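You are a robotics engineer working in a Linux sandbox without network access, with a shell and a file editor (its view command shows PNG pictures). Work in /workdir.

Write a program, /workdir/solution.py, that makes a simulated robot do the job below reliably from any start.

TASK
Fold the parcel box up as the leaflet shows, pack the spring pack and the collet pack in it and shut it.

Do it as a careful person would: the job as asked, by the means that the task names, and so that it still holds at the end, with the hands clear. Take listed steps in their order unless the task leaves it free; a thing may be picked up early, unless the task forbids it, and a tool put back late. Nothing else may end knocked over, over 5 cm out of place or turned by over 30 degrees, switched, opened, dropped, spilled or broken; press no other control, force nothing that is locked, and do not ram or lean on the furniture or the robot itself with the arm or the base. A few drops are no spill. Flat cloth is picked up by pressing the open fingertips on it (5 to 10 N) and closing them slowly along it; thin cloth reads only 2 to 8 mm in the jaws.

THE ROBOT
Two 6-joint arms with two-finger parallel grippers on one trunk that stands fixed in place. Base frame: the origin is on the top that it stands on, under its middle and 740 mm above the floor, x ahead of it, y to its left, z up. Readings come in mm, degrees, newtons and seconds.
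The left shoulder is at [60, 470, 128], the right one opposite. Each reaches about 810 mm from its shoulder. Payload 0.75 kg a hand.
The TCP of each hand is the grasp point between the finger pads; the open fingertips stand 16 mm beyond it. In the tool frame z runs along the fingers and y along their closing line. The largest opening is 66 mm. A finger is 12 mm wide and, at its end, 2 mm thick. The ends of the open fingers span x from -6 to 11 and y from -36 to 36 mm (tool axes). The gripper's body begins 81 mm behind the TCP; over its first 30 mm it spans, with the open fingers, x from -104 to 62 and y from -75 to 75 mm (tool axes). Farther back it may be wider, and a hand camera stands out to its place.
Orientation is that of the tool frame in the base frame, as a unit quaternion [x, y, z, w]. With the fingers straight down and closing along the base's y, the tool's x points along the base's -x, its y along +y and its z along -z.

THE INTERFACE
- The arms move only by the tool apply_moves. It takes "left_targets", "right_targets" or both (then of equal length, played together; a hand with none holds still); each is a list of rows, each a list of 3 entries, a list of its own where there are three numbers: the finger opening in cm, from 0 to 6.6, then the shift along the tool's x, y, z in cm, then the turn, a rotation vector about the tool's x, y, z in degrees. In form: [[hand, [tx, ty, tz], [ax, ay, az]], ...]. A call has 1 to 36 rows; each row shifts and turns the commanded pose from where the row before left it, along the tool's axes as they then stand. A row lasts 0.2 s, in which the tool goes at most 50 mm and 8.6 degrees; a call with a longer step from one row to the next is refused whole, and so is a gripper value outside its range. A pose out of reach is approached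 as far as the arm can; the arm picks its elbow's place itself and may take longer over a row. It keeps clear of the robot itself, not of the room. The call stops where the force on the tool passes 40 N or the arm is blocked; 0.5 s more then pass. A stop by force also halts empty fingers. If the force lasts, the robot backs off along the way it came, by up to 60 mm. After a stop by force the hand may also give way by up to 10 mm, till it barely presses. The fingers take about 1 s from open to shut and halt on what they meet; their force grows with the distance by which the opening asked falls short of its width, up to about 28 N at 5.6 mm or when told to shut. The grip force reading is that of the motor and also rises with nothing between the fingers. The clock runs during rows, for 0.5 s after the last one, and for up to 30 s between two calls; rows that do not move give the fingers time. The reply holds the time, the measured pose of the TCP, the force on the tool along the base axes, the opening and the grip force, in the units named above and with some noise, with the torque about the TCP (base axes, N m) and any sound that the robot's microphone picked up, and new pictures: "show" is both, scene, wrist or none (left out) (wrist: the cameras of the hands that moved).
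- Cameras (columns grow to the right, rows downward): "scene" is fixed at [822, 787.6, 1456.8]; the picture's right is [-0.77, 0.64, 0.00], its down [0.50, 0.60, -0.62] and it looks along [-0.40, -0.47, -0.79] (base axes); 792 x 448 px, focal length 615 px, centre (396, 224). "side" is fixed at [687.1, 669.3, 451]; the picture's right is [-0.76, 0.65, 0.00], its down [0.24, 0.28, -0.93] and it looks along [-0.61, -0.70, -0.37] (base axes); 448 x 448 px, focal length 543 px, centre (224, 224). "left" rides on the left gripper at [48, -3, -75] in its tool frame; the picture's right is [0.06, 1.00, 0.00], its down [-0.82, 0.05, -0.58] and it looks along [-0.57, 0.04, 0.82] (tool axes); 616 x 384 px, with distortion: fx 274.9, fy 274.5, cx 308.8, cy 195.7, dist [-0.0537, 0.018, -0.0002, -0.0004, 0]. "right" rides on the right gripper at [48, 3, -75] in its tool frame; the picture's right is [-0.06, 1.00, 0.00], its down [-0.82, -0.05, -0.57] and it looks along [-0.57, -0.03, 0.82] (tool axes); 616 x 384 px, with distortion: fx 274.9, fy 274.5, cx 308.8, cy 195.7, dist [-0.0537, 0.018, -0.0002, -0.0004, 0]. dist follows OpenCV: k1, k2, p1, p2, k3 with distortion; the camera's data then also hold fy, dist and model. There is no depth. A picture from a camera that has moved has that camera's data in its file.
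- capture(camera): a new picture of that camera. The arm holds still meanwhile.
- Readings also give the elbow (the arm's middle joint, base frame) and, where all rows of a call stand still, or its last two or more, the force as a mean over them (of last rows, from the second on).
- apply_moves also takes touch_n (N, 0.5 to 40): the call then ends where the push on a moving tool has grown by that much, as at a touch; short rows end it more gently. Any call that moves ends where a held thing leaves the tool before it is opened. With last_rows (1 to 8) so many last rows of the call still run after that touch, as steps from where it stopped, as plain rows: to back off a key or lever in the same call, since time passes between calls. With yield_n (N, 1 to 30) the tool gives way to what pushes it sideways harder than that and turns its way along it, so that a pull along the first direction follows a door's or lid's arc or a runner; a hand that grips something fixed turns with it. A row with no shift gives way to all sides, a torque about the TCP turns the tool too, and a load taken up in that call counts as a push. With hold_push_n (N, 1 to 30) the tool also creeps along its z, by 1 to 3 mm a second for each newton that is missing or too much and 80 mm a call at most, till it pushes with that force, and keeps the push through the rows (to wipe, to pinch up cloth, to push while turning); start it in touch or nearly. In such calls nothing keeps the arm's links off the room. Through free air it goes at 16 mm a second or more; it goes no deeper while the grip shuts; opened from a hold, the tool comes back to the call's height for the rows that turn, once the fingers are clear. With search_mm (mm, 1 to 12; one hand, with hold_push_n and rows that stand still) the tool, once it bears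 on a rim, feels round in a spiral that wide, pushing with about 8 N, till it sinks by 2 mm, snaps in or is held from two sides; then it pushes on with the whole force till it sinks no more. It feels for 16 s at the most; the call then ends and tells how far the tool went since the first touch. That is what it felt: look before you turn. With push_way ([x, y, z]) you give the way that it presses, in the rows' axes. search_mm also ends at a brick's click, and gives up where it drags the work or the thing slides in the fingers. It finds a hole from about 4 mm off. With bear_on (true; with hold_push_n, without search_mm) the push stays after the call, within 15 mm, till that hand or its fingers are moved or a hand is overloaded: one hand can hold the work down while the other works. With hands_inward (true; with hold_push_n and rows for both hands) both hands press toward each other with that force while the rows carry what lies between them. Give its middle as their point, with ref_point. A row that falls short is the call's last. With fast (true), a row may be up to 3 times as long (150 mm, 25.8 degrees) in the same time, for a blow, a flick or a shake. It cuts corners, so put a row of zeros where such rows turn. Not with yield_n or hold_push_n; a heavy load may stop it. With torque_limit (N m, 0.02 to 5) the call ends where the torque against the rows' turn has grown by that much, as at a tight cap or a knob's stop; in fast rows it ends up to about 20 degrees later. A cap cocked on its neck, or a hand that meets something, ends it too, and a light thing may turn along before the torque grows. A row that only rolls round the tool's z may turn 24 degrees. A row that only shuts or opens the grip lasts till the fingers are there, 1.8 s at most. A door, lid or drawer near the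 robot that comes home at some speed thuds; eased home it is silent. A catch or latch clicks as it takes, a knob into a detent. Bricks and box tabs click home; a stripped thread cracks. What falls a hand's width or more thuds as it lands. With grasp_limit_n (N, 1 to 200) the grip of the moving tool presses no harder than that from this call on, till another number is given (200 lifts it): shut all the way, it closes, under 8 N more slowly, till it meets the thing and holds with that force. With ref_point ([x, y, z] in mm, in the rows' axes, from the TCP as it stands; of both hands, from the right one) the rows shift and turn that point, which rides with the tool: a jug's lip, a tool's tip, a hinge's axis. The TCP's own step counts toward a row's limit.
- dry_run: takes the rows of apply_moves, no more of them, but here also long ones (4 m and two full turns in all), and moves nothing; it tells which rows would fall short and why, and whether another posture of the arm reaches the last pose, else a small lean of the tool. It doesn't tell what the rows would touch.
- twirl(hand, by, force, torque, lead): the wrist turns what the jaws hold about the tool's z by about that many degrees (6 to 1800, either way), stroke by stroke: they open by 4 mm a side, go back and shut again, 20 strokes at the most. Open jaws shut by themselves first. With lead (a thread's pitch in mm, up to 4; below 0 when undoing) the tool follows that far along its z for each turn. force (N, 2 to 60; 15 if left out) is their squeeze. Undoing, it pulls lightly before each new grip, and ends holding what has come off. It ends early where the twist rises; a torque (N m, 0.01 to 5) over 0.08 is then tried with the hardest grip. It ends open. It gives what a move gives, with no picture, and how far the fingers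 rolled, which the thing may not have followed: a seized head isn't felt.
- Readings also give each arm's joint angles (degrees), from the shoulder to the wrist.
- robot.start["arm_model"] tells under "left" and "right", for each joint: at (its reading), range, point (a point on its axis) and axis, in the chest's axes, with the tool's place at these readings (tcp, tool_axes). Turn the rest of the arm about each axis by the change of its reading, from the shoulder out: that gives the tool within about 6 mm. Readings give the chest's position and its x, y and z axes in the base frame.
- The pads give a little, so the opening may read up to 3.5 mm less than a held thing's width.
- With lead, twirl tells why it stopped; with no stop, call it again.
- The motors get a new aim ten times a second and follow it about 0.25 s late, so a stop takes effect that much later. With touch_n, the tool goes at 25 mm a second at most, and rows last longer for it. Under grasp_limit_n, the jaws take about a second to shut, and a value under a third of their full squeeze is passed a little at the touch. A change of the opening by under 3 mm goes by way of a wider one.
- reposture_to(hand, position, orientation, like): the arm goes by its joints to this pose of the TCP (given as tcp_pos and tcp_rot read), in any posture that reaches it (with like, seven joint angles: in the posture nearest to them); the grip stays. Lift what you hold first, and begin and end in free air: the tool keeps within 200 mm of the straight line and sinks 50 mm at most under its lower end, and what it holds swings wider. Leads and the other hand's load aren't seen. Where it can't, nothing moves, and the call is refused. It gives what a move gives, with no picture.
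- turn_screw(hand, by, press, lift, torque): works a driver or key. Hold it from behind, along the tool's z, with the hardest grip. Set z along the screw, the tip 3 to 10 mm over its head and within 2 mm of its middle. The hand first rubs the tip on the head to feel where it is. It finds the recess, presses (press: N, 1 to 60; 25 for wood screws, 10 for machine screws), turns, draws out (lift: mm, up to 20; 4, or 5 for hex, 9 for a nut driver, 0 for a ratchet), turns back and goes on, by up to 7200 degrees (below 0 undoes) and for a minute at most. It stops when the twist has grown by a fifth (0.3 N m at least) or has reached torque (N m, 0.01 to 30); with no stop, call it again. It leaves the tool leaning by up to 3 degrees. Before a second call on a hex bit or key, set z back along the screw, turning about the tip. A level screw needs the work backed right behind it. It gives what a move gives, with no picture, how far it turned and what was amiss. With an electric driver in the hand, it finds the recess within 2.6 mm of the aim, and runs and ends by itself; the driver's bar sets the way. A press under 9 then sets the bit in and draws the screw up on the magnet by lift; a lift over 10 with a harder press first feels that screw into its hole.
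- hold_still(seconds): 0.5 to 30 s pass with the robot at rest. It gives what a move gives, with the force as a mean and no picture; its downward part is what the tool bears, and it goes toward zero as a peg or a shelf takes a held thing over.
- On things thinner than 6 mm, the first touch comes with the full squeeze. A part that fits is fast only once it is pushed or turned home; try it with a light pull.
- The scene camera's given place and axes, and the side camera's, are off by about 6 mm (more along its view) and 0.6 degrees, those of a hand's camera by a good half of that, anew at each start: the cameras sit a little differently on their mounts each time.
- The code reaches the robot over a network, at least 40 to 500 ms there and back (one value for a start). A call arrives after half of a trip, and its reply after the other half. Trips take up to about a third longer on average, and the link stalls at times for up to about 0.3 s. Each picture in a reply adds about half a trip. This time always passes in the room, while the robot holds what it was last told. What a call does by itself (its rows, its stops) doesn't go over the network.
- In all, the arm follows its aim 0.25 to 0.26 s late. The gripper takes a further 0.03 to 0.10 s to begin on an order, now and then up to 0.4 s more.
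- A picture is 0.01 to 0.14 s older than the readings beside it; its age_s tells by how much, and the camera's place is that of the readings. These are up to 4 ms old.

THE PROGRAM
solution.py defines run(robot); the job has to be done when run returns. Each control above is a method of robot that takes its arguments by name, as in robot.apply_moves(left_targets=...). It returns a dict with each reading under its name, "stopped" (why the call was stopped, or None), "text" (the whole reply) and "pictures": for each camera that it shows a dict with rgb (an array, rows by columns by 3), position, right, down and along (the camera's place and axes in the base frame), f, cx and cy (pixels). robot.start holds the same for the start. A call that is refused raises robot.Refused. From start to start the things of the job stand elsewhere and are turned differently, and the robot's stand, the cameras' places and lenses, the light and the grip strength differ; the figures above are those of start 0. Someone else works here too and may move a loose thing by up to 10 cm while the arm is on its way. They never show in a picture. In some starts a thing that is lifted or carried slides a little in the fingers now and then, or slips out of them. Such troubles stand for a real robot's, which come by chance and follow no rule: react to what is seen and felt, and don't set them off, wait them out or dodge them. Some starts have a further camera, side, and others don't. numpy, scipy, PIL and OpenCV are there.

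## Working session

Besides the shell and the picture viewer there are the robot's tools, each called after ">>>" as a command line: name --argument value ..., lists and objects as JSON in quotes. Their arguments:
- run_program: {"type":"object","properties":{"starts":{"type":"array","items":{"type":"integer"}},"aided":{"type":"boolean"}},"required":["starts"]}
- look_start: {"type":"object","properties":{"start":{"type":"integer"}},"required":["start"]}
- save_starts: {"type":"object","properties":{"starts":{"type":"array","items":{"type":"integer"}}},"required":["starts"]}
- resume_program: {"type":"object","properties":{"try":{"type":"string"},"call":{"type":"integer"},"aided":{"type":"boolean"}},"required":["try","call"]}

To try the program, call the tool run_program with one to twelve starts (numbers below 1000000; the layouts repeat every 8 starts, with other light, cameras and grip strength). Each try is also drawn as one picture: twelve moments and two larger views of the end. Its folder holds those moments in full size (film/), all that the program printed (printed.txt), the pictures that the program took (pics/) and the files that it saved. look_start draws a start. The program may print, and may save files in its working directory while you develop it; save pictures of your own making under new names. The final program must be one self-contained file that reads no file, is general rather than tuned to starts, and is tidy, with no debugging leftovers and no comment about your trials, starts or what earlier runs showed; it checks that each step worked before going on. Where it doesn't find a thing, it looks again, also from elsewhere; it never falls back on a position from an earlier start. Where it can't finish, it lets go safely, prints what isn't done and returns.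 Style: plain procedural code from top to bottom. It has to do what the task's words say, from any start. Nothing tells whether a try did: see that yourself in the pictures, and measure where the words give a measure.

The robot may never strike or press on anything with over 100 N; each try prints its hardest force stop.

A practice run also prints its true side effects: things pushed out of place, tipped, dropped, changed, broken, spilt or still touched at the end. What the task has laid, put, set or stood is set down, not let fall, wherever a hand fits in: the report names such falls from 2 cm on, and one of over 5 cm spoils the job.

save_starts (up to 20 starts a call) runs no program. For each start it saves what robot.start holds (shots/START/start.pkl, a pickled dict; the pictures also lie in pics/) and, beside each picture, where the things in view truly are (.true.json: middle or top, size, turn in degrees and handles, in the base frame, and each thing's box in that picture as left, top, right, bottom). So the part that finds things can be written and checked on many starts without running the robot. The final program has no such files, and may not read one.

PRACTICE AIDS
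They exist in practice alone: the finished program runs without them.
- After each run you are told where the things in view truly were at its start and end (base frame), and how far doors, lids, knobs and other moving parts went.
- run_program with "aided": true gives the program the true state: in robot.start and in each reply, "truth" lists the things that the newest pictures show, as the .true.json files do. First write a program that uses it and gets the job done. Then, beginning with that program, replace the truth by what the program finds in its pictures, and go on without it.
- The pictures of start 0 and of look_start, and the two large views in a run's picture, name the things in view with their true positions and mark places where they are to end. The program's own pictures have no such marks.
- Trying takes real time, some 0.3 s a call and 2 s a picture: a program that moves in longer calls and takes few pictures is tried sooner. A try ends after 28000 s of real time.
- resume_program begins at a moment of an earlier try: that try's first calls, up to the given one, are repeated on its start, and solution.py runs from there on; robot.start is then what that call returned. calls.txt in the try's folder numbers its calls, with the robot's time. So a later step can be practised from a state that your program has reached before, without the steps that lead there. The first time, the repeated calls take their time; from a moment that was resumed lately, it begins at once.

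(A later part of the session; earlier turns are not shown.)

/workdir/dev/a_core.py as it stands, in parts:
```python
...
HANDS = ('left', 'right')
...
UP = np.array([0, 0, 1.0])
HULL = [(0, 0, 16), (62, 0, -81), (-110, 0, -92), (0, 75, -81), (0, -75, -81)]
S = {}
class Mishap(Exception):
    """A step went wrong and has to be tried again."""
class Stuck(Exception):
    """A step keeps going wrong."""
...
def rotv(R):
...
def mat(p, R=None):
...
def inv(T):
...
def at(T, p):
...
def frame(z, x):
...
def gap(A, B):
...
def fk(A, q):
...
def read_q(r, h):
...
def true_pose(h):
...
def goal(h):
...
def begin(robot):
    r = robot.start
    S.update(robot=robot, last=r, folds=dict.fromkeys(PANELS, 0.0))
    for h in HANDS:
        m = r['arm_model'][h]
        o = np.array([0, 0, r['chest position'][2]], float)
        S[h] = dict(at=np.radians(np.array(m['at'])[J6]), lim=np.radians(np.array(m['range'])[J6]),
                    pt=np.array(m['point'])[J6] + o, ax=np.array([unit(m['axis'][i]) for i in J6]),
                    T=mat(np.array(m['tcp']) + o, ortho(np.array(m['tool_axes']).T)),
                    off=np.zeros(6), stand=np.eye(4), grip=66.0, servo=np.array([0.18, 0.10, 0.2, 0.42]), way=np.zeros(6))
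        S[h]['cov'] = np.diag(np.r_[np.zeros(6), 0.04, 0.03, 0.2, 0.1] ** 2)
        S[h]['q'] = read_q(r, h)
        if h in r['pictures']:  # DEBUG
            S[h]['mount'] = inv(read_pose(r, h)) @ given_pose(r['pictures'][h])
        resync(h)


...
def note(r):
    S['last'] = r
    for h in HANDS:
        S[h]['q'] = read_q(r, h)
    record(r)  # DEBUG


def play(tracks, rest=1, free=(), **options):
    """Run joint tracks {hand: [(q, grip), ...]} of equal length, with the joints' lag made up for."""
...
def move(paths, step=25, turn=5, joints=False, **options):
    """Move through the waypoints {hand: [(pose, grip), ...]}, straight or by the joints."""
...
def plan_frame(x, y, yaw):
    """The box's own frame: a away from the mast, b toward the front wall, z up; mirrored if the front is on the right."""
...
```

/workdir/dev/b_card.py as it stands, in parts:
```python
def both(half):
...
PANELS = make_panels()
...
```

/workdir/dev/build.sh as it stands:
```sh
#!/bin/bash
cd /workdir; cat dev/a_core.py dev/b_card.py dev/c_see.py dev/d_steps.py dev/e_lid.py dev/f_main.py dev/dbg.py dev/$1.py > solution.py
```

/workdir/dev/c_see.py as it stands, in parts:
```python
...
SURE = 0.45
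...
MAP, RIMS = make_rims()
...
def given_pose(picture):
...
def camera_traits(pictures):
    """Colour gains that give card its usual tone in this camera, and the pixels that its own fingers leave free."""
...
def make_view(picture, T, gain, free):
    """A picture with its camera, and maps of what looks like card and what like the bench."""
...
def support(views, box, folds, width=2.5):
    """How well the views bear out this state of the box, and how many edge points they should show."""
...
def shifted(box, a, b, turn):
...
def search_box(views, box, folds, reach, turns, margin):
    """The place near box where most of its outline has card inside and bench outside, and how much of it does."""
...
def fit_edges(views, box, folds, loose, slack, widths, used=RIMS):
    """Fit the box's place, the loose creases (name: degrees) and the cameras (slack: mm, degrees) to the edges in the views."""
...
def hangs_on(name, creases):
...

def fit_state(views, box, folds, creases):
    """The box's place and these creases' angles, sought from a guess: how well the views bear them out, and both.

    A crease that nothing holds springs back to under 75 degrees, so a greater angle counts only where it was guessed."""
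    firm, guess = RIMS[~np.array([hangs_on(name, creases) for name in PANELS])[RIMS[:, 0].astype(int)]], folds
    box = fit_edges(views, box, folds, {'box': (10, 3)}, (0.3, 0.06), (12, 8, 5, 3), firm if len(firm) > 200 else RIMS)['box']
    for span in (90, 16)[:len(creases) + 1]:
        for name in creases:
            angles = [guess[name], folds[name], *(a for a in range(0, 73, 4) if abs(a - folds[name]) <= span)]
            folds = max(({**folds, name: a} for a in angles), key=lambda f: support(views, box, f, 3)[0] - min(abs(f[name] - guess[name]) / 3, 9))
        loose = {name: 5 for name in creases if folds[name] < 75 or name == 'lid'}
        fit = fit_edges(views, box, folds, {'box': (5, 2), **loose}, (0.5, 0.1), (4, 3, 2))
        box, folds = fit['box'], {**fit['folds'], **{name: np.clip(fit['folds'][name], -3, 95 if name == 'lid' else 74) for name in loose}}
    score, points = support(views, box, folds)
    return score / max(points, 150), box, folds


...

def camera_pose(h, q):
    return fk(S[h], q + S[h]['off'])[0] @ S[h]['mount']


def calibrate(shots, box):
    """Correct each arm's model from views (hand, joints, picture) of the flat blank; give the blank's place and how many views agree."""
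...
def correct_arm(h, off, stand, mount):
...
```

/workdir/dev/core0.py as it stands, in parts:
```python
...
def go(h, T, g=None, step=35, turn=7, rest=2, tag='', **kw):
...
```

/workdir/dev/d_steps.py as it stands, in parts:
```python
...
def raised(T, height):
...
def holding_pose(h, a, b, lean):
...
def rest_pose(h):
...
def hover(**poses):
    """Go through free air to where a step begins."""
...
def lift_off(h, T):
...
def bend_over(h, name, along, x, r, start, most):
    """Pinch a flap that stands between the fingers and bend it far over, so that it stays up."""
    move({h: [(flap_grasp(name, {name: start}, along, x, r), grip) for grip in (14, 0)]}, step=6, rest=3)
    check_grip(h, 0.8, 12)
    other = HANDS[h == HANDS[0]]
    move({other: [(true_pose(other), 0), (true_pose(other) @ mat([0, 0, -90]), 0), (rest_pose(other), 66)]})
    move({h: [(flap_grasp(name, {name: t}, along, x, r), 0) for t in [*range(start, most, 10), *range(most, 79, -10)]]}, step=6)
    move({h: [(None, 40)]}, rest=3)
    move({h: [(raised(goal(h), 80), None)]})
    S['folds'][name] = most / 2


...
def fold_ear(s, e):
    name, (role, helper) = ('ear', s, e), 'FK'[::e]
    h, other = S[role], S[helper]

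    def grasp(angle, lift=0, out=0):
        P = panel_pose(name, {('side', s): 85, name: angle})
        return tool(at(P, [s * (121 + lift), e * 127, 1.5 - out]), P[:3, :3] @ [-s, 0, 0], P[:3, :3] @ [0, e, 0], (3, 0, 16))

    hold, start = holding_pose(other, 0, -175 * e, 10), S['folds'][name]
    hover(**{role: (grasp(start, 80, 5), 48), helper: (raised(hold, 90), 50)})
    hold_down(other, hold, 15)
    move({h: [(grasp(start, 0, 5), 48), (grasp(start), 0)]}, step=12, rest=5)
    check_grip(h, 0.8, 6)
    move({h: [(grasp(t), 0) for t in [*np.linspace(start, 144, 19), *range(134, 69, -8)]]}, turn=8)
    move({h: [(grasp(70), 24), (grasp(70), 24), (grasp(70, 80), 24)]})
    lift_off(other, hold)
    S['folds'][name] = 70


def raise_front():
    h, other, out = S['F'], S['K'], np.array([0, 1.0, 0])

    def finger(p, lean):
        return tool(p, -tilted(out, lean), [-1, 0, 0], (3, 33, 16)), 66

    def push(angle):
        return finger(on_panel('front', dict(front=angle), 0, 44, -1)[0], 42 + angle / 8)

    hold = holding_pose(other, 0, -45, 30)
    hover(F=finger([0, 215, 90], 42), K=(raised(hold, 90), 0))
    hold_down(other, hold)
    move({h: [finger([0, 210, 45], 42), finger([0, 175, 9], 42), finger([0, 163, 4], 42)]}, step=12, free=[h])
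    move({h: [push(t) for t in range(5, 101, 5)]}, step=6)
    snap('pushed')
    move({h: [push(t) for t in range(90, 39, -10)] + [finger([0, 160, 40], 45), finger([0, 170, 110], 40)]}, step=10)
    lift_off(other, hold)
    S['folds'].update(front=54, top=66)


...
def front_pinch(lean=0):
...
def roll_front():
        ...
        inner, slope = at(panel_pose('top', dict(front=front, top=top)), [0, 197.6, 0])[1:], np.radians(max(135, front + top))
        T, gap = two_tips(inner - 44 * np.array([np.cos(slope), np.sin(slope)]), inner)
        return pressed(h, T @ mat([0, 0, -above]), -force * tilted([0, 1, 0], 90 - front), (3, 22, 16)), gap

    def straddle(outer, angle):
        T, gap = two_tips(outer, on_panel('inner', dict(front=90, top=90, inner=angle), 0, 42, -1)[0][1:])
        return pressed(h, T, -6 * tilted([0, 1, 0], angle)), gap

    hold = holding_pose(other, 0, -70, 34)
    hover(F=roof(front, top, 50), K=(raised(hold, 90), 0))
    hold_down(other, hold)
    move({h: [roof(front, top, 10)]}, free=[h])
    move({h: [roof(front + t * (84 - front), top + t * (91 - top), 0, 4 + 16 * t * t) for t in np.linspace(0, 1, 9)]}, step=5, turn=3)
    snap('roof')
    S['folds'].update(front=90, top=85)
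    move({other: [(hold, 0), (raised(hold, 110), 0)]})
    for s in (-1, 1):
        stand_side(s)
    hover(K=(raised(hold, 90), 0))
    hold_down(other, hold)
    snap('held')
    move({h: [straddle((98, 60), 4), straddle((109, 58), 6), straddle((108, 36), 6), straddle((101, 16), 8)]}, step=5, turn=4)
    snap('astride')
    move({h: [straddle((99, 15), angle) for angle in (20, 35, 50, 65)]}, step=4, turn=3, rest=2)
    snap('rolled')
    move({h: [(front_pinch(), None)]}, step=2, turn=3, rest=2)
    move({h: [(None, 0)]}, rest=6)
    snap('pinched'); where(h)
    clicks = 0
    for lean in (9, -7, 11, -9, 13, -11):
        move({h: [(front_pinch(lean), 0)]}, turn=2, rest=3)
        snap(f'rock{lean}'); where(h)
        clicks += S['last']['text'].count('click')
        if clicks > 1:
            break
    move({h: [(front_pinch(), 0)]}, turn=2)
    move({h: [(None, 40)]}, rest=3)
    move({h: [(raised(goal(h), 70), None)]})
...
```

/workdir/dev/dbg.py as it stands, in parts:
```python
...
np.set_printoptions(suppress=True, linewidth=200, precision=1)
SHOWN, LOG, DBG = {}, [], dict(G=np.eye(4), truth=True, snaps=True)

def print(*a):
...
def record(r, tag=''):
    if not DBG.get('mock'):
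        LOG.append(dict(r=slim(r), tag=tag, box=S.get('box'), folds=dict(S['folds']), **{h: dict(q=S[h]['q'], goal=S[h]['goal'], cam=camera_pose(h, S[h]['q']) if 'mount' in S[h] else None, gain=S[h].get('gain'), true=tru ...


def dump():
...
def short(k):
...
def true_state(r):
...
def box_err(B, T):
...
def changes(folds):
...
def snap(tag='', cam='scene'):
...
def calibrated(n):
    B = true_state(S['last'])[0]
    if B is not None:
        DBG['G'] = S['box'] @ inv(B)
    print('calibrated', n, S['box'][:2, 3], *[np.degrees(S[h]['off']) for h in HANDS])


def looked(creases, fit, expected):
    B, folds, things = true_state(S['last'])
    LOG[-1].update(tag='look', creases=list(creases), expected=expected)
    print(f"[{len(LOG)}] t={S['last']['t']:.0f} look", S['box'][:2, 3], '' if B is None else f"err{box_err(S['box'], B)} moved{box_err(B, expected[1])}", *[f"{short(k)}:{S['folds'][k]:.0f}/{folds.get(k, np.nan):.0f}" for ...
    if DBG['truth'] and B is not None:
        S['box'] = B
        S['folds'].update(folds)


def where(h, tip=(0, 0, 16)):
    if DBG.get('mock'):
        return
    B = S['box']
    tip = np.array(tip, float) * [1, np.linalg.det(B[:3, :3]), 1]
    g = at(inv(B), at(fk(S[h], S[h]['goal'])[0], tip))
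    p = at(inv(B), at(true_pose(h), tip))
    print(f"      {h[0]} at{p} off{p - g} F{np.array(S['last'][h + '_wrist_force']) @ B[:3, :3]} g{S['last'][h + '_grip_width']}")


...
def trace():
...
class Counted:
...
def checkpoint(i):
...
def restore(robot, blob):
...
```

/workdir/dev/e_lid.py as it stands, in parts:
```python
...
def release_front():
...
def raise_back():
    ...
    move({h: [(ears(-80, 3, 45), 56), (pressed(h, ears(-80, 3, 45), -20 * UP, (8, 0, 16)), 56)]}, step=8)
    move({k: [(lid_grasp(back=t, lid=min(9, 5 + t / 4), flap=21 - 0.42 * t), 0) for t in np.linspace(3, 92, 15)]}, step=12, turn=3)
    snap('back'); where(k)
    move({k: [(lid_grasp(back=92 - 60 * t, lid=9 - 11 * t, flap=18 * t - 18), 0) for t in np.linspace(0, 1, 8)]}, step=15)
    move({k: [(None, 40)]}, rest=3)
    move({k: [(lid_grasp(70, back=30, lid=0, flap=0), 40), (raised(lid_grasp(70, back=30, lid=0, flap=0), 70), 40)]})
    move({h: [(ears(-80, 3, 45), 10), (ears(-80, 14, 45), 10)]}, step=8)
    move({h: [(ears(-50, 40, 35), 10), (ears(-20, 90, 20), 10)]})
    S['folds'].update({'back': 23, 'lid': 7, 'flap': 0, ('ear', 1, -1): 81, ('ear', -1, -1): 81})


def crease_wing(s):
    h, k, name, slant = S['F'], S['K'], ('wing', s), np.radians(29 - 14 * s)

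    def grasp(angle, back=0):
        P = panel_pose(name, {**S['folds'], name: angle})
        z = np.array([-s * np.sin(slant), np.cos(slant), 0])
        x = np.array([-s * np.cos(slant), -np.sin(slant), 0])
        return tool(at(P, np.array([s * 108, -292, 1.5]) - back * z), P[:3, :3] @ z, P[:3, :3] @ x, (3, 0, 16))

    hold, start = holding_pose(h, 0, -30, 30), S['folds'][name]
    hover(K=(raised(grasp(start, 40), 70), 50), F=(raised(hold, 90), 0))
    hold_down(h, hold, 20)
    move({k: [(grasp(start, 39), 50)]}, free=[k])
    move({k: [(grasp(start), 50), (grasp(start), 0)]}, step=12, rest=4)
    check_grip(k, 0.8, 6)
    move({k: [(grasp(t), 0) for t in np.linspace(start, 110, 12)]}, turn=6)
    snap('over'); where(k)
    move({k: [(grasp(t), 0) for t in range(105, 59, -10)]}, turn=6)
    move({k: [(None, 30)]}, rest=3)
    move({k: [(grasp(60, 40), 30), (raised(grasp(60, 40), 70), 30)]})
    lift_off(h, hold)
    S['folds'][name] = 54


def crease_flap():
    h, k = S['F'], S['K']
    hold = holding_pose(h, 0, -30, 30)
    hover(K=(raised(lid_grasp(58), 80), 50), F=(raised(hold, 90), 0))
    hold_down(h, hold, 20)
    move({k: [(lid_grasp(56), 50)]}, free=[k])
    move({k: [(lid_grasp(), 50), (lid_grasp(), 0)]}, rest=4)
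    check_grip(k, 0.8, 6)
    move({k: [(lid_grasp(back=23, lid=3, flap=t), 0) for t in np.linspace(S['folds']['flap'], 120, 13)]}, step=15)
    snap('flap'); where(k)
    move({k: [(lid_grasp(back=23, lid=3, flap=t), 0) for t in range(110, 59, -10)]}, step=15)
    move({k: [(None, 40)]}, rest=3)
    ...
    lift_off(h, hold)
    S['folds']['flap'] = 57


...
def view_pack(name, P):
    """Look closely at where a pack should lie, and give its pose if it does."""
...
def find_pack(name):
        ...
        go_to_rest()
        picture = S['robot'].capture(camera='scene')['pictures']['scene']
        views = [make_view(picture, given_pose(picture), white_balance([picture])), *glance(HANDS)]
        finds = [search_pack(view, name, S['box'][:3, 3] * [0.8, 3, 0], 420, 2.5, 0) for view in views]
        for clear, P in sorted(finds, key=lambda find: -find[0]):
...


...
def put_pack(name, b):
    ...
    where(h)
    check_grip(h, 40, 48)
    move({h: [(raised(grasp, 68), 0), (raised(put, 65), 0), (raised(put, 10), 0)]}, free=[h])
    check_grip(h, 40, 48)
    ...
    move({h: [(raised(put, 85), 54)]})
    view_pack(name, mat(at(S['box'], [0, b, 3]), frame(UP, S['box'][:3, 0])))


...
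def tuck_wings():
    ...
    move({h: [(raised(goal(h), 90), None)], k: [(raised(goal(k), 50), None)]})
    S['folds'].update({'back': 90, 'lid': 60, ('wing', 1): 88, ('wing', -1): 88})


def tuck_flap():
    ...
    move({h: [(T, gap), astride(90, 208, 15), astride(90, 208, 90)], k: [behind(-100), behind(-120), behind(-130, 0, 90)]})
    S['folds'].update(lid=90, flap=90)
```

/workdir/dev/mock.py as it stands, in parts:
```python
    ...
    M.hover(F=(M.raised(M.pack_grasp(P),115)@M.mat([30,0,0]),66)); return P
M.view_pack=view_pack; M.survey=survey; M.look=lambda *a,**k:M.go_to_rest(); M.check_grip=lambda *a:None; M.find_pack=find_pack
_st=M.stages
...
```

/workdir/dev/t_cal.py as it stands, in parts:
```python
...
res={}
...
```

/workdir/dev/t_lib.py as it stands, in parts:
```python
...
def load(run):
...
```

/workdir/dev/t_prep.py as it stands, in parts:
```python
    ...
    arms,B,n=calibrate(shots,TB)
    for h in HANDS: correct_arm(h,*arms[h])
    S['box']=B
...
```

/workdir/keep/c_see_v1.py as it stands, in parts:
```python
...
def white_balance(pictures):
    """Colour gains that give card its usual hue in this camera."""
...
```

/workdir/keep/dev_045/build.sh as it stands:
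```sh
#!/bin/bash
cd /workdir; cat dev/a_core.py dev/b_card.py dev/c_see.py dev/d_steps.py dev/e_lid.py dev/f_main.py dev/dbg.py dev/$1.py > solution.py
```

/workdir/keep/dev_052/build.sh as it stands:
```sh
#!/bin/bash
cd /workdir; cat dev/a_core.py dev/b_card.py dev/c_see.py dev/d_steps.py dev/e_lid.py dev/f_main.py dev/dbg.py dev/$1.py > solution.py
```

```bash
cd /workdir; python3 - <<'E'
p='dev/c_see.py'; s=open(p).read()
a=s.index('def fit_state'); b=s.index('def camera_pose')
s=s[:a]+'''def fit_state(views, box, guess, creases):
    """The box's place and these creases' angles, sought from a guess: how well the views bear them out, and both.

    A free crease springs back to under 75 degrees. One that is guessed to be held further over keeps its angle, save the lid's."""
    folds, free = guess, [name for name in PANELS if name in creases and (guess[name] < 75 or name == 'lid')]
    firm = RIMS[~np.array([hangs_on(name, free) for name in PANELS])[RIMS[:, 0].astype(int)]]
    box = fit_edges(views, box, folds, {'box': (10, 3)}, (0.3, 0.06), (12, 8, 5, 3), firm if len(firm) > 200 else RIMS)['box']
    for span in (90, 16)[:len(free) + 1]:
        for name in free:
            angles = [guess[name], folds[name], *(a for a in range(0, 73, 4) if abs(a - folds[name]) <= span)]
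            folds = max(({**folds, name: a} for a in angles), key=lambda f: support(views, box, f, 3)[0] - min(abs(f[name] - guess[name]) / 3, 9))
        fit = fit_edges(views, box, folds, {'box': (5, 2), **dict.fromkeys(free, 5)}, (0.5, 0.1), (4, 3, 2))
        box, folds = fit['box'], {**folds, **{name: np.clip(fit['folds'][name], -3, 95 if name == 'lid' else 74) for name in free}}
    score, points = support(views, box, folds)
    return score / max(points, 150), box, folds


def locate(views, box, guesses, creases):
    """The best fit from any of these guesses at the folds: at first near the box's last place, then far and wide."""
    def best():
        return fits[np.argmax([fit[0] + 0.03 * (i % len(guesses) == 0) for i, fit in enumerate(fits)])]

    fits = [fit_state(views, box, folds, creases) for folds in guesses]
    if best()[0] < SURE:
        fits += [fit_state(views, search_box(views, box, folds, 130, range(-24, 25, 3), 7)[1], folds, creases) for folds in guesses]
    for shift in ((6, 0), (-6, 0), (0, 6), (0, -6)):
        if best()[0] < SURE:
            fits += [fit_state(views, shifted(best()[1], *shift, 0), folds, creases) for folds in guesses]
    return best()


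'''+s[b:]
open(p,'w').write(s)

p='dev/d_steps.py'; s=open(p).read()
s=s.replace("    S['folds'][name] = most / 2\n","").replace("    S['folds'][name] = 70\n","").replace("    S['folds'].update(front=54, top=66)\n","")
s=s.replace("    S['folds'].update(front=90, top=85)\n","    mock_folds(front=90, top=85)  # DEBUG\n")
a=s.index("    clicks = 0\n")
s=s[:a]+'''    rock_home()
    lift_off(other, hold)


def rock_home():
    """Rock the pinched front wall till its tabs have clicked into their slots, and let it go."""
    h = S['F']
    for lean in (10, 12, 14):
        if S['clicks'] < 2:
            move({h: [(front_pinch(t), 0) for t in (lean, lean, lean, 1 - lean)]}, turn=2, rest=3)
            snap(f'rock{lean}'); where(h)
    move({h: [(front_pinch(), 0)]}, turn=2)
    release_front()
'''
s=s.replace("    hold = holding_pose(other, 0, -70, 34)\n","    hold, S['clicks'] = holding_pose(other, 0, -70, 34), 0\n")
open(p,'w').write(s)

p='dev/a_core.py'; s=open(p).read()
s=s.replace("    S['last'] = r\n","    S['last'] = r\n    S['clicks'] += r['text'].count('click')\n").replace("last=r, folds=","last=r, clicks=0, folds=")
open(p,'w').write(s)

p='dev/e_lid.py'; s=open(p).read()
import re
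for t in ["    S['folds'].update({'back': 23, 'lid': 7, 'flap': 0, ('ear', 1, -1): 81, ('ear', -1, -1): 81})\n","    S['folds'][name] = 54\n","    S['folds']['flap'] = 57\n",
          "    S['folds'].update({'back': 90, 'lid': 60, ('wing', 1): 88, ('wing', -1): 88})\n","    S['folds'].update(lid=90, flap=90)\n"]:
    assert t in s; s=s.replace(t,'')
old=s[s.index("        picture = S['robot'].capture(camera='scene')"):s.index("        finds = [")]
s=s.replace(old,"        views = [scene_view(), *glance(HANDS)]\n")
s=s.replace("raised(grasp, 68), 0), (raised(put, 65), 0)","raised(grasp, 75), 0), (raised(put, 72), 0)")
s=s.replace("    view_pack(name, mat(at(S['box'], [0, b, 3]), frame(UP, S['box'][:3, 0])))\n","""    P = view_pack(name, mat(at(S['box'], [0, b, 3]), frame(UP, S['box'][:3, 0])))
    if P is None or np.abs(at(inv(S['box']), P[:3, 3])).max() > 66:
        raise Mishap(f'the {name} pack is not in the box')
""")
open(p,'w').write(s)
E
cat > dev/f_main.py <<'E'


def glance(hands):
    """Fresh views from these hands' cameras."""
    play({h: [] for h in hands}, show='wrist')
    return [make_view(S['last']['pictures'][h], camera_pose(h, S[h]['q']), *S[h]['traits']) for h in hands]


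def scene_view():
    picture = S['robot'].capture(camera='scene')['pictures']['scene']
    return make_view(picture, given_pose(picture), *camera_traits([picture]))


def go_to_rest(height=0):
    hover(**{role: (raised(rest_pose(S[role]), height), 66) for role in 'FK'})


def let_go():
    """Take the load off the hands, open them and draw them clear."""
    def ease(h):
        return true_pose(h), S[h]['grip']

    def release(h):
        width = S['last'][h + '_grip_width']
        return None, min(66, width + 14) if S[h]['grip'] < width - 0.8 else S[h]['grip']

    def back_off(h):
        return goal(h) @ mat([0, 0, -35]), None

    def rise(h):
        return raised(goal(h), np.clip(160 - at(goal(h), HULL)[:, 2].min(), 0, 150)), None

    for aim in (ease, release, back_off, rise):
        for h in HANDS:
            try:
                move({h: [aim(h)]}, step=10, rest=3)
            except Mishap as mishap:
                print(f'While letting go: {mishap}.')


def survey():
    """Find the blank, and learn from views of it where each hand truly is."""
    view = scene_view()
    _, box = max((search_box([view], plan_frame(210, 0, yaw), S['folds'], 150, range(-30, 31, 3), 10) for yaw in (0, np.pi)), key=lambda find: find[0])
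    shots = []
    for q in np.radians(SURVEY):
        n = 1 + int(max(np.degrees(np.abs(q - S[h]['goal']).max()) for h in HANDS) / 7)
        play({h: [(p, 66) for p in np.linspace(S[h]['goal'], q, n + 1)[1:]] for h in HANDS}, rest=2, free=HANDS, show='wrist')
        shots += [(h, S[h]['q'], S['last']['pictures'][h]) for h in HANDS]
    for h in HANDS:
        S[h]['traits'] = camera_traits([picture for hand, _, picture in shots if hand == h])
    arms, box, agreeing = calibrate(shots, box)
    if agreeing < 5:
        raise Mishap('the views of the flat blank do not agree')
    for h in HANDS:
        correct_arm(h, *arms[h])
    S['box'], (S['F'], S['K']) = box, HANDS if box[1, 1] > 0 else HANDS[::-1]
    calibrated(agreeing)  # DEBUG


def look(guesses, creases=()):
    """Find the box and measure these creases; if it is not where it was, seek it in the scene picture and look from higher up."""
    expected = guesses[0], S['box']  # DEBUG
    for height in (0, 60, 110):
        go_to_rest(height)
        fit, box, folds = locate(glance(HANDS), S['box'], guesses, creases)
        looked(creases, fit, box, folds, expected)  # DEBUG
        if fit > SURE - 0.12:
            S['box'], S['folds'] = box, folds
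            return
        S['box'], creases = search_box([scene_view()], S['box'], folds, 150, range(-30, 31, 3), 8)[1], PANELS
    raise Stuck('the box cannot be made out')


def attempt(what, step, *args):
    try:
        step(*args)
        return True
    except Mishap as mishap:
        print(f'Trouble with {what}: {mishap}.')
        trace()  # DEBUG
        let_go()
        return False


def bring_to(nearest, farthest, b):
    """Have the box square to the robot, so far ahead of the mast and b toward the front hand, where both hands have room."""
    side, margin = np.sign(S['box'][1, 1]), min(14, (farthest - nearest) / 2)
    for _ in range(4):
        x = S['box'][0, 3]
        place = plan_frame(np.clip(x, nearest + margin, farthest - margin), b * side, np.pi * (side > 0))
        if nearest <= x <= farthest and abs(S['box'][1, 3] - b * side) < 9 and gap(place, S['box'])[1] < 3:
            return
        attempt('sliding the box', slide_box if S['folds']['front'] > 75 else slide_blank, place)
        look([S['folds']])


def secure(what, place, outcome, step, *args):
    """Repeat a step till it has worked. The outcome gives the usual and the least angle of each crease that it bends."""
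    for _ in range(4):
        if place:
            bring_to(*place)
        guesses = [{**S['folds'], **{name: usual for name, (usual, _) in outcome.items()}}, S['folds']]
        smooth = attempt(what, step, *args)
        look(guesses[::1 if smooth else -1] if outcome else guesses[:1], outcome)
        if (smooth or outcome) and all(S['folds'][name] >= least for name, (_, least) in outcome.items()):
            return
    raise Stuck(f'{what} keeps going wrong')


SURVEY = [[-21, -24, 144, 57, 90, 50], [23, 3, 115, 33, 87, -85], [46, 16, 81, 15, 86, -128],
          [108, 1, 124, -50, 75, -54], [114, -7, 128, -53, 71, 24], [63, -8, 118, 30, 55, 72], [55, -11, 111, 6, 72, -36]]


def stages():
    """The job's steps: what each does, where the box has to be for it, its outcome, and its function."""
    middle, forward, ways = (206, 218, -20), (220, 232, 66), (1, -1)
    open_lid = {'back': (25, 12), 'lid': (0, -9)}
    latched = {'front': (90, 80), 'top': (84, 0), 'inner': (95, 0), **{name: (89, 0) for s in ways for name in (('side', s), ('ear', s, 1))}}
    return [('the far side wall', (160, 197, -25), {('side', 1): (66, 55)}, fold_side, 1),
            ('the near side wall', (219, 231, -32), {('side', -1): (66, 55)}, fold_side, -1),
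            *[('an ear', middle, {('ear', s, e): (71, 55)}, fold_ear, s, e) for e in ways for s in (-1, 1)],
            ('the crease of the inner wall', middle, {'front': (1, -9), 'top': (61, 45)}, crease_top),
            ('the front wall', middle, {'front': (48, 38), 'top': (50, 35)}, raise_front),
            ('the inner wall', middle, latched, roll_front),
            ('the back wall', forward, {**open_lid, 'flap': (0, -9), **{('ear', s, -1): (82, 75) for s in ways}}, raise_back),
            *[('a wing', forward, {**open_lid, ('wing', s): (56, 40)}, crease_wing, s) for s in ways],
            ('the flap', forward, {**open_lid, 'flap': (60, 40)}, crease_flap),
            ('the spring pack', None, {}, put_pack, 'spring', -33),
            ('the collet pack', None, {}, put_pack, 'collet', 33),
            ('tucking the wings in', forward, {'back': (90, 75), 'lid': (59, 40), **{('wing', s): (87, 75) for s in ways}}, tuck_wings),
            ('shutting the lid', None, {'lid': (91, 84), 'flap': (89, 75)}, tuck_flap)]
E
python3 - <<'E'
p='/workdir/dev/dbg.py'; s=open(p).read()
a=s.index('def looked'); b=s.index('def where')
s=s[:a]+'''def mock_folds(**k):
    if DBG.get('mock'):
        S['folds'].update(k)


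def looked(creases, q, box, fit, expected):
    B, folds, things = true_state(S['last'])
    LOG[-1].update(tag='look', creases=list(creases), expected=expected)
    print(f"[{len(LOG)}] t={S['last']['t']:.0f} look q{q:.2f}", box[:2, 3], f'moved{box_err(box, expected[1])}' if B is None else f"err{box_err(box, B)} moved{box_err(B, expected[1])}", *[f"{short(k)}:{fit[k]:.0f}" + (f"/{folds[k]:.0f}" if k in folds else '') for k in creases], '|', *changes(folds))
    if DBG['truth'] and B is not None:
        box[:] = B
        fit.update(folds)


'''+s[b:]
s=s.replace("gain=S[h].get('gain')","gain=S[h].get('traits', [None])[0]").replace("truth=True","truth=False")
s=s.replace("""    if B is not None:
        DBG['G']""","""    if B is not None:
        DBG['G']""")
s=s.replace("box=S.get('box')","box=S.get('box', np.eye(4))")
open(p,'w').write(s)
p='/workdir/dev/mock.py'; s=open(p).read()
s=s.replace("M.look=lambda *a,**k:M.go_to_rest();","M.look=lambda g,*a:(M.go_to_rest(),M.S.update(folds=dict(g[0])));")
open(p,'w').write(s)
E
cat > dev/exp10.py <<'E'


def run(robot):
    try:
        if 'BLOB' in globals() and robot.start['t'] > 1:
            first = restore(robot, BLOB)
        else:
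            first = 0
            begin(Counted(robot))
            if not any(attempt('the survey', survey) for _ in range(3)):
                raise Stuck('the flat blank cannot be made out')
            look([S['folds']])
        for i, (what, *step) in list(enumerate(stages()))[first:globals().get('LAST', 99)]:
            if i in globals().get('ONLY', range(99)):
                checkpoint(i)
                print('--', i, what, S['robot'].n)
                secure(what, *step)
        print('DONE')
    except (Stuck, Mishap) as e:
        print('STUCK', e)
    finally:
        dump()
E
dev/build.sh exp10; python3 dev/t_look.py | tail -12; sed -n 1,30p dev/t_cal.py
```

```text
038_start24 183 [-0.5  1.4  0.3] q0.50 mv [-1.  0. -0.] front:23-4 top:6+54
038_start24 204 [-0.8  1.2  0.1] q0.50 mv [ 0. -7.  0.] front:13-7 top:7+66
038_start27 186 [ 0.4 -0.7  0.2] q0.48 mv [-1.  3. -0.] front:19-1 top:50+13
038_start29 184 [-2.4  0.8  0.3] q0.38 mv [ -2. -45.  -0.] front:51+23 top:68-13 inner:9+44
038_start29 195 [ 0.2  3.8 -0. ] q0.52 mv [ 2. -0. -0.]
038_start31 163 [-1.4  0.7  0.3] q0.58 mv [-0. -1. -0.] front:22-5 top:8+52
038_start31 184 [-1.5  1.9 -0. ] q0.59 mv [-0. -8. -0.] front:11-5 top:8+62
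049_start31 166 [-0.6  2.7  0.2] q0.53 mv [ 4. -2.  0.] front:1+1 top:62+5
False 183 mean [-0.23, 0.3, 0.02] sd [0.5, 0.49, 0.14] q [0.48, 0.56, 0.68]
True 57 mean [-0.21, 0.1, -0.08] sd [0.28, 0.35, 0.12] q [0.46, 0.54, 0.68]
time 0.7291902169833333
exec(open('dev/t_lib.py').read())
np.set_printoptions(precision=2)
res={}
for s in map(int,sys.argv[1:]):
    L=load(f'035_start{s}')
    x,y,a=LAY[s%8]; TB=plan_frame(x,y,np.radians(a))
    t=time.time()
    p=S['robot'].start['pictures']['scene']
    v=make_view(p,given_pose(p),white_balance([p]))
    r=[search_box(v,plan_frame(210,0,yaw),S['folds'],150,np.arange(-30,31,3),10) for yaw in (np.pi,0)]
    sc,B=max(r,key=lambda r:r[0])
    shots=[(h,l[h]['q'],l['r']['pictures'][h]) for l in L for h in HANDS if h in l['r']['pictures']]
    for h in HANDS: S[h]['gain']=white_balance([p for k,q,p in shots if k==h])
    arms,B,n=calibrate(shots,B)
    print(s,[round(float(x[0]),2) for x in r],' cal',err(B,TB),n,len(S['dbg'][1]),round(time.time()-t,1),np.abs(S['dbg'][0].fun[:-35].reshape(-1,6)).max(1).round(1))
    for h in HANDS: print('  ',h,np.degrees(arms[h][0]),np.degrees(rotv(arms[h][1][:3,:3]))[:2]); correct_arm(h,*arms[h])
    S['F'],S['K']=HANDS if B[1,1]>0 else HANDS[::-1]
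    S['box']=B
    if s<8:
        poses=[(h,solve(h,T)-S[h]['off']) for h,T in ((S['F'],front_pinch()),(S['F'],holding_pose(S['F'],0,-37,34)),(S['K'],flap_grasp('flap',{},0,[-1,0,0])),(S['K'],flap_grasp(('side',1),{('side',1):90},-72,[0,-1,0])),(S['K'],flap_grasp(('side',-1),{('side',-1):130},-72,[0,-1,0])))]
        res[s]=poses,[at(inv(B)@fk(S[h],q+S[h]['off'])[0],[0,0,16]) for h,q in poses]
    elif s-8 in res:
        print('   diff',*[at(inv(B)@fk(S[h],q+S[h]['off'])[0],[0,0,16])-p for (h,q),p in zip(*res[s-8])])
```

```bash
cd /workdir; python3 - <<'E'
p='dev/f_main.py'; s=open(p).read()
s=s.replace("(82, 75) for s","(82, 0) for s").replace("(87, 75) for s","(87, 0) for s")
open(p,'w').write(s)
p='dev/t_cal.py'; s=open(p).read()
s=s.replace("white_balance([p]))","*camera_traits([p]))").replace("search_box(v,","search_box([v],").replace("S[h]['gain']=white_balance(","S[h]['traits']=camera_traits(")
s=s.replace("    for h in HANDS: print('  ',h,np.degrees(arms[h][0]),np.degrees(rotv(arms[h][1][:3,:3]))[:2]); correct_arm(h,*arms[h])","    for h in HANDS: correct_arm(h,*arms[h])")
s=s.replace("    if s<8:","    if s<8:").replace("    elif s-8 in res:","        print('   abs',*res[s][1]) if 0 else 0\n    elif s-8 in res:")
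open(p,'w').write(s)
E
dev/build.sh exp10; ls -d runs/035* | wc -l; (python3 dev/t_cal.py 0 8 1 9 2 10 3 11 > /tmp/a.txt &  python3 dev/t_cal.py 4 12 5 13 6 14 7 15 > /tmp/b.txt; wait); cat /tmp/a.txt /tmp/b.txt
```

```text
8
0 [70.0, 39.0]  cal [-0.86 -1.41 -0.46] 7 14 6.2 [0.4 0.8 1.5 1.2 1.4 0.5 1.2 1.  0.7 0.5 0.6 0.8 1.3 1.5]
4 [46.0, 14.0]  cal [-2.17 -1.7   0.64] 7 14 6.6 [2.1 1.4 1.4 0.8 0.8 1.5 1.  1.  2.4 1.5 1.9 0.9 1.2 0.7]
12 [48.0, 10.0]  cal [-2.1  -1.78  0.7 ] 7 14 6.1 [1.6 1.2 1.1 0.8 1.  0.8 0.9 1.1 1.7 2.  0.9 0.9 2.  1. ]Traceback (most recent call last):
  File "/workdir/dev/t_cal.py", line 5, in <module>
    L=load(f'035_start{s}')
  File "<string>", line 9, in load
FileNotFoundError: [Errno 2] No such file or directory: 'runs/035_start8/log.pkl'
Traceback (most recent call last):
  File "/workdir/dev/t_cal.py", line 5, in <module>
    L=load(f'035_start{s}')
  File "<string>", line 9, in load
FileNotFoundError: [Errno 2] No such file or directory: 'runs/035_start5/log.pkl'
```

```bash
cd /workdir; cat > dev/t_cal.py <<'E'
"""t_cal.py runs: calibrate anew from a log's survey and compare the fingertips with the logged calibration."""
import sys; sys.path.insert(0,'dev')
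from t_lib import *
np.set_printoptions(precision=1)
for run in sys.argv[1:]:
    L=load(run); t=time.time(); s=int(run.split('start')[1])
    p=S['robot'].start['pictures']['scene']; v=make_view(p,given_pose(p),*camera_traits([p]))
    r=[search_box([v],plan_frame(210,0,yaw),S['folds'],150,np.arange(-30,31,3),10) for yaw in (np.pi,0)]
    sc,B=max(r,key=lambda r:r[0])
    shots=[(h,l[h]['q'],l['r']['pictures'][h]) for l in L[:7] for h in HANDS if h in l['r']['pictures']]
    for h in HANDS: S[h]['traits']=camera_traits([p for k,q,p in shots if k==h])
    arms,B,n=calibrate(shots,B)
    for h in HANDS: correct_arm(h,*arms[h])
    B0=L[7]['box']; out=[]
    for h in HANDS:
        D=[]
        for l in L[8:]:
            p0=at(inv(B0)@l[h]['true'],[0,0,16])
            if p0[2]<60: D.append(at(inv(B)@fk(S[h],read_q(l['r'],h)+S[h]['off'])[0],[0,0,16])-p0) if h+'_tcp_pos' in l['r'] else 0
        out.append(f'{np.mean(D,0)} sd{np.std(D,0)}')
    print(run,[int(x[0]) for x in r],n,len(S['dbg'][1]),f"chi{np.mean(np.minimum(S['dbg'][0].fun[:-35]**2,9)):.2f}",*out,f'{time.time()-t:.0f}s')
E
(python3 dev/t_cal.py 053_start32 053_start33 049_start24 038_start27 > /tmp/a.txt &  python3 dev/t_cal.py 053_start35 053_start37 049_start31 049_start29 > /tmp/b.txt; wait); cat /tmp/a.txt /tmp/b.txt
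```

```text
053_start32 [72, 11] 6 12 chi0.29 [-13.7  -8.1  -0.3] sd[0.3 0.2 0.1] [-13.2  -8.7  -0.1] sd[0.1 0.1 0.1] 5s
053_start33 [65, 40] 6 12 chi0.40 [15.3 10.2 -0.4] sd[2.3 1.  0.1] [ 9.1 11.2  0. ] sd[2.7 1.8 0.2] 6s
049_start24 [67, 21] 6 12 chi0.27 [ 5.5  4.1 -0.1] sd[0.  0.1 0. ] [ 5.9  3.4 -0.2] sd[0.1 0.1 0.1] 5s
038_start27 [71, 14] 6 12 chi0.34 [ -6.6 -19.4  -0.6] sd[2.4 0.7 0.1] [-11.7 -20.6  -0.2] sd[2.3 1.4 0.1] 6s
053_start35 [51, 11] 6 12 chi0.48 [ 7.1  3.9 -0.6] sd[0.3 0.1 0. ] [ 3.4 -0.2 -0.2] sd[1.7 1.3 0. ] 6s
053_start37 [56, 43] 6 12 chi0.23 [ 9.3 17.3 -0.4] sd[3.2 1.3 0.1] [ 2.  18.2  0.1] sd[3.2 2.1 0.1] 6s
049_start31 [11, 72] 6 12 chi0.33 [  5.3 -10.8  -0.2] sd[0.5 0.3 0.1] [  4.4 -10.4  -0.3] sd[0.6 0.3 0.1] 7s
049_start29 [57, 38] 6 12 chi0.21 [ 9.1 17.8 -0.1] sd[0.2 0.1 0.1] [10.6 18.2  0.3] sd[0.6 0.7 0. ] 5s
```

```bash
cd /workdir; ls dev; wc -l dev/*.py
```

```text
a_core.py
b_card.py
build.sh
c_see.py
core0.py
core1.py
d_steps.py
dbg.py
design.py
e_lid.py
exp1.py
exp10.py
exp11.py
exp12.py
exp13.py
exp14.py
exp15.py
exp2.py
exp3.py
exp4.py
exp5.py
exp6.py
exp7.py
exp8.py
exp9.py
exp_cal.py
f_main.py
film.py
fit0.py
fit1.py
fit2.py
fit3.py
fit4.py
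kin.py
margins.sh
mk_looks.py
mock.py
resume.sh
scan.py
sights.pkl
t_cal.py
t_lib.py
t_look.py
t_model.py
t_ov.py
t_prep.py
t_show.py
t_sights.py
t_tr.py
t_w2.py
t_wing.py
t_x.py
trace.py
truthfit.py
util.py
   313 dev/a_core.py
    36 dev/b_card.py
   275 dev/c_see.py
    99 dev/core0.py
   295 dev/core1.py
   298 dev/d_steps.py
   157 dev/dbg.py
    62 dev/design.py
   244 dev/e_lid.py
    25 dev/exp1.py
    22 dev/exp10.py
    51 dev/exp11.py
    65 dev/exp12.py
    15 dev/exp13.py
    49 dev/exp14.py
    28 dev/exp15.py
    38 dev/exp2.py
    44 dev/exp3.py
    11 dev/exp4.py
     9 dev/exp5.py
    38 dev/exp6.py
    15 dev/exp7.py
    17 dev/exp8.py
    24 dev/exp9.py
    29 dev/exp_cal.py
   132 dev/f_main.py
    21 dev/film.py
    61 dev/fit0.py
    70 dev/fit1.py
    16 dev/fit2.py
    32 dev/fit3.py
    44 dev/fit4.py
     6 dev/kin.py
    26 dev/mk_looks.py
    95 dev/mock.py
    26 dev/scan.py
    21 dev/t_cal.py
    33 dev/t_lib.py
    32 dev/t_look.py
    33 dev/t_model.py
     9 dev/t_ov.py
    16 dev/t_prep.py
    13 dev/t_show.py
    17 dev/t_sights.py
    14 dev/t_tr.py
    19 dev/t_w2.py
    23 dev/t_wing.py
    10 dev/t_x.py
    15 dev/trace.py
    28 dev/truthfit.py
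    20 dev/util.py
  3091 total
```

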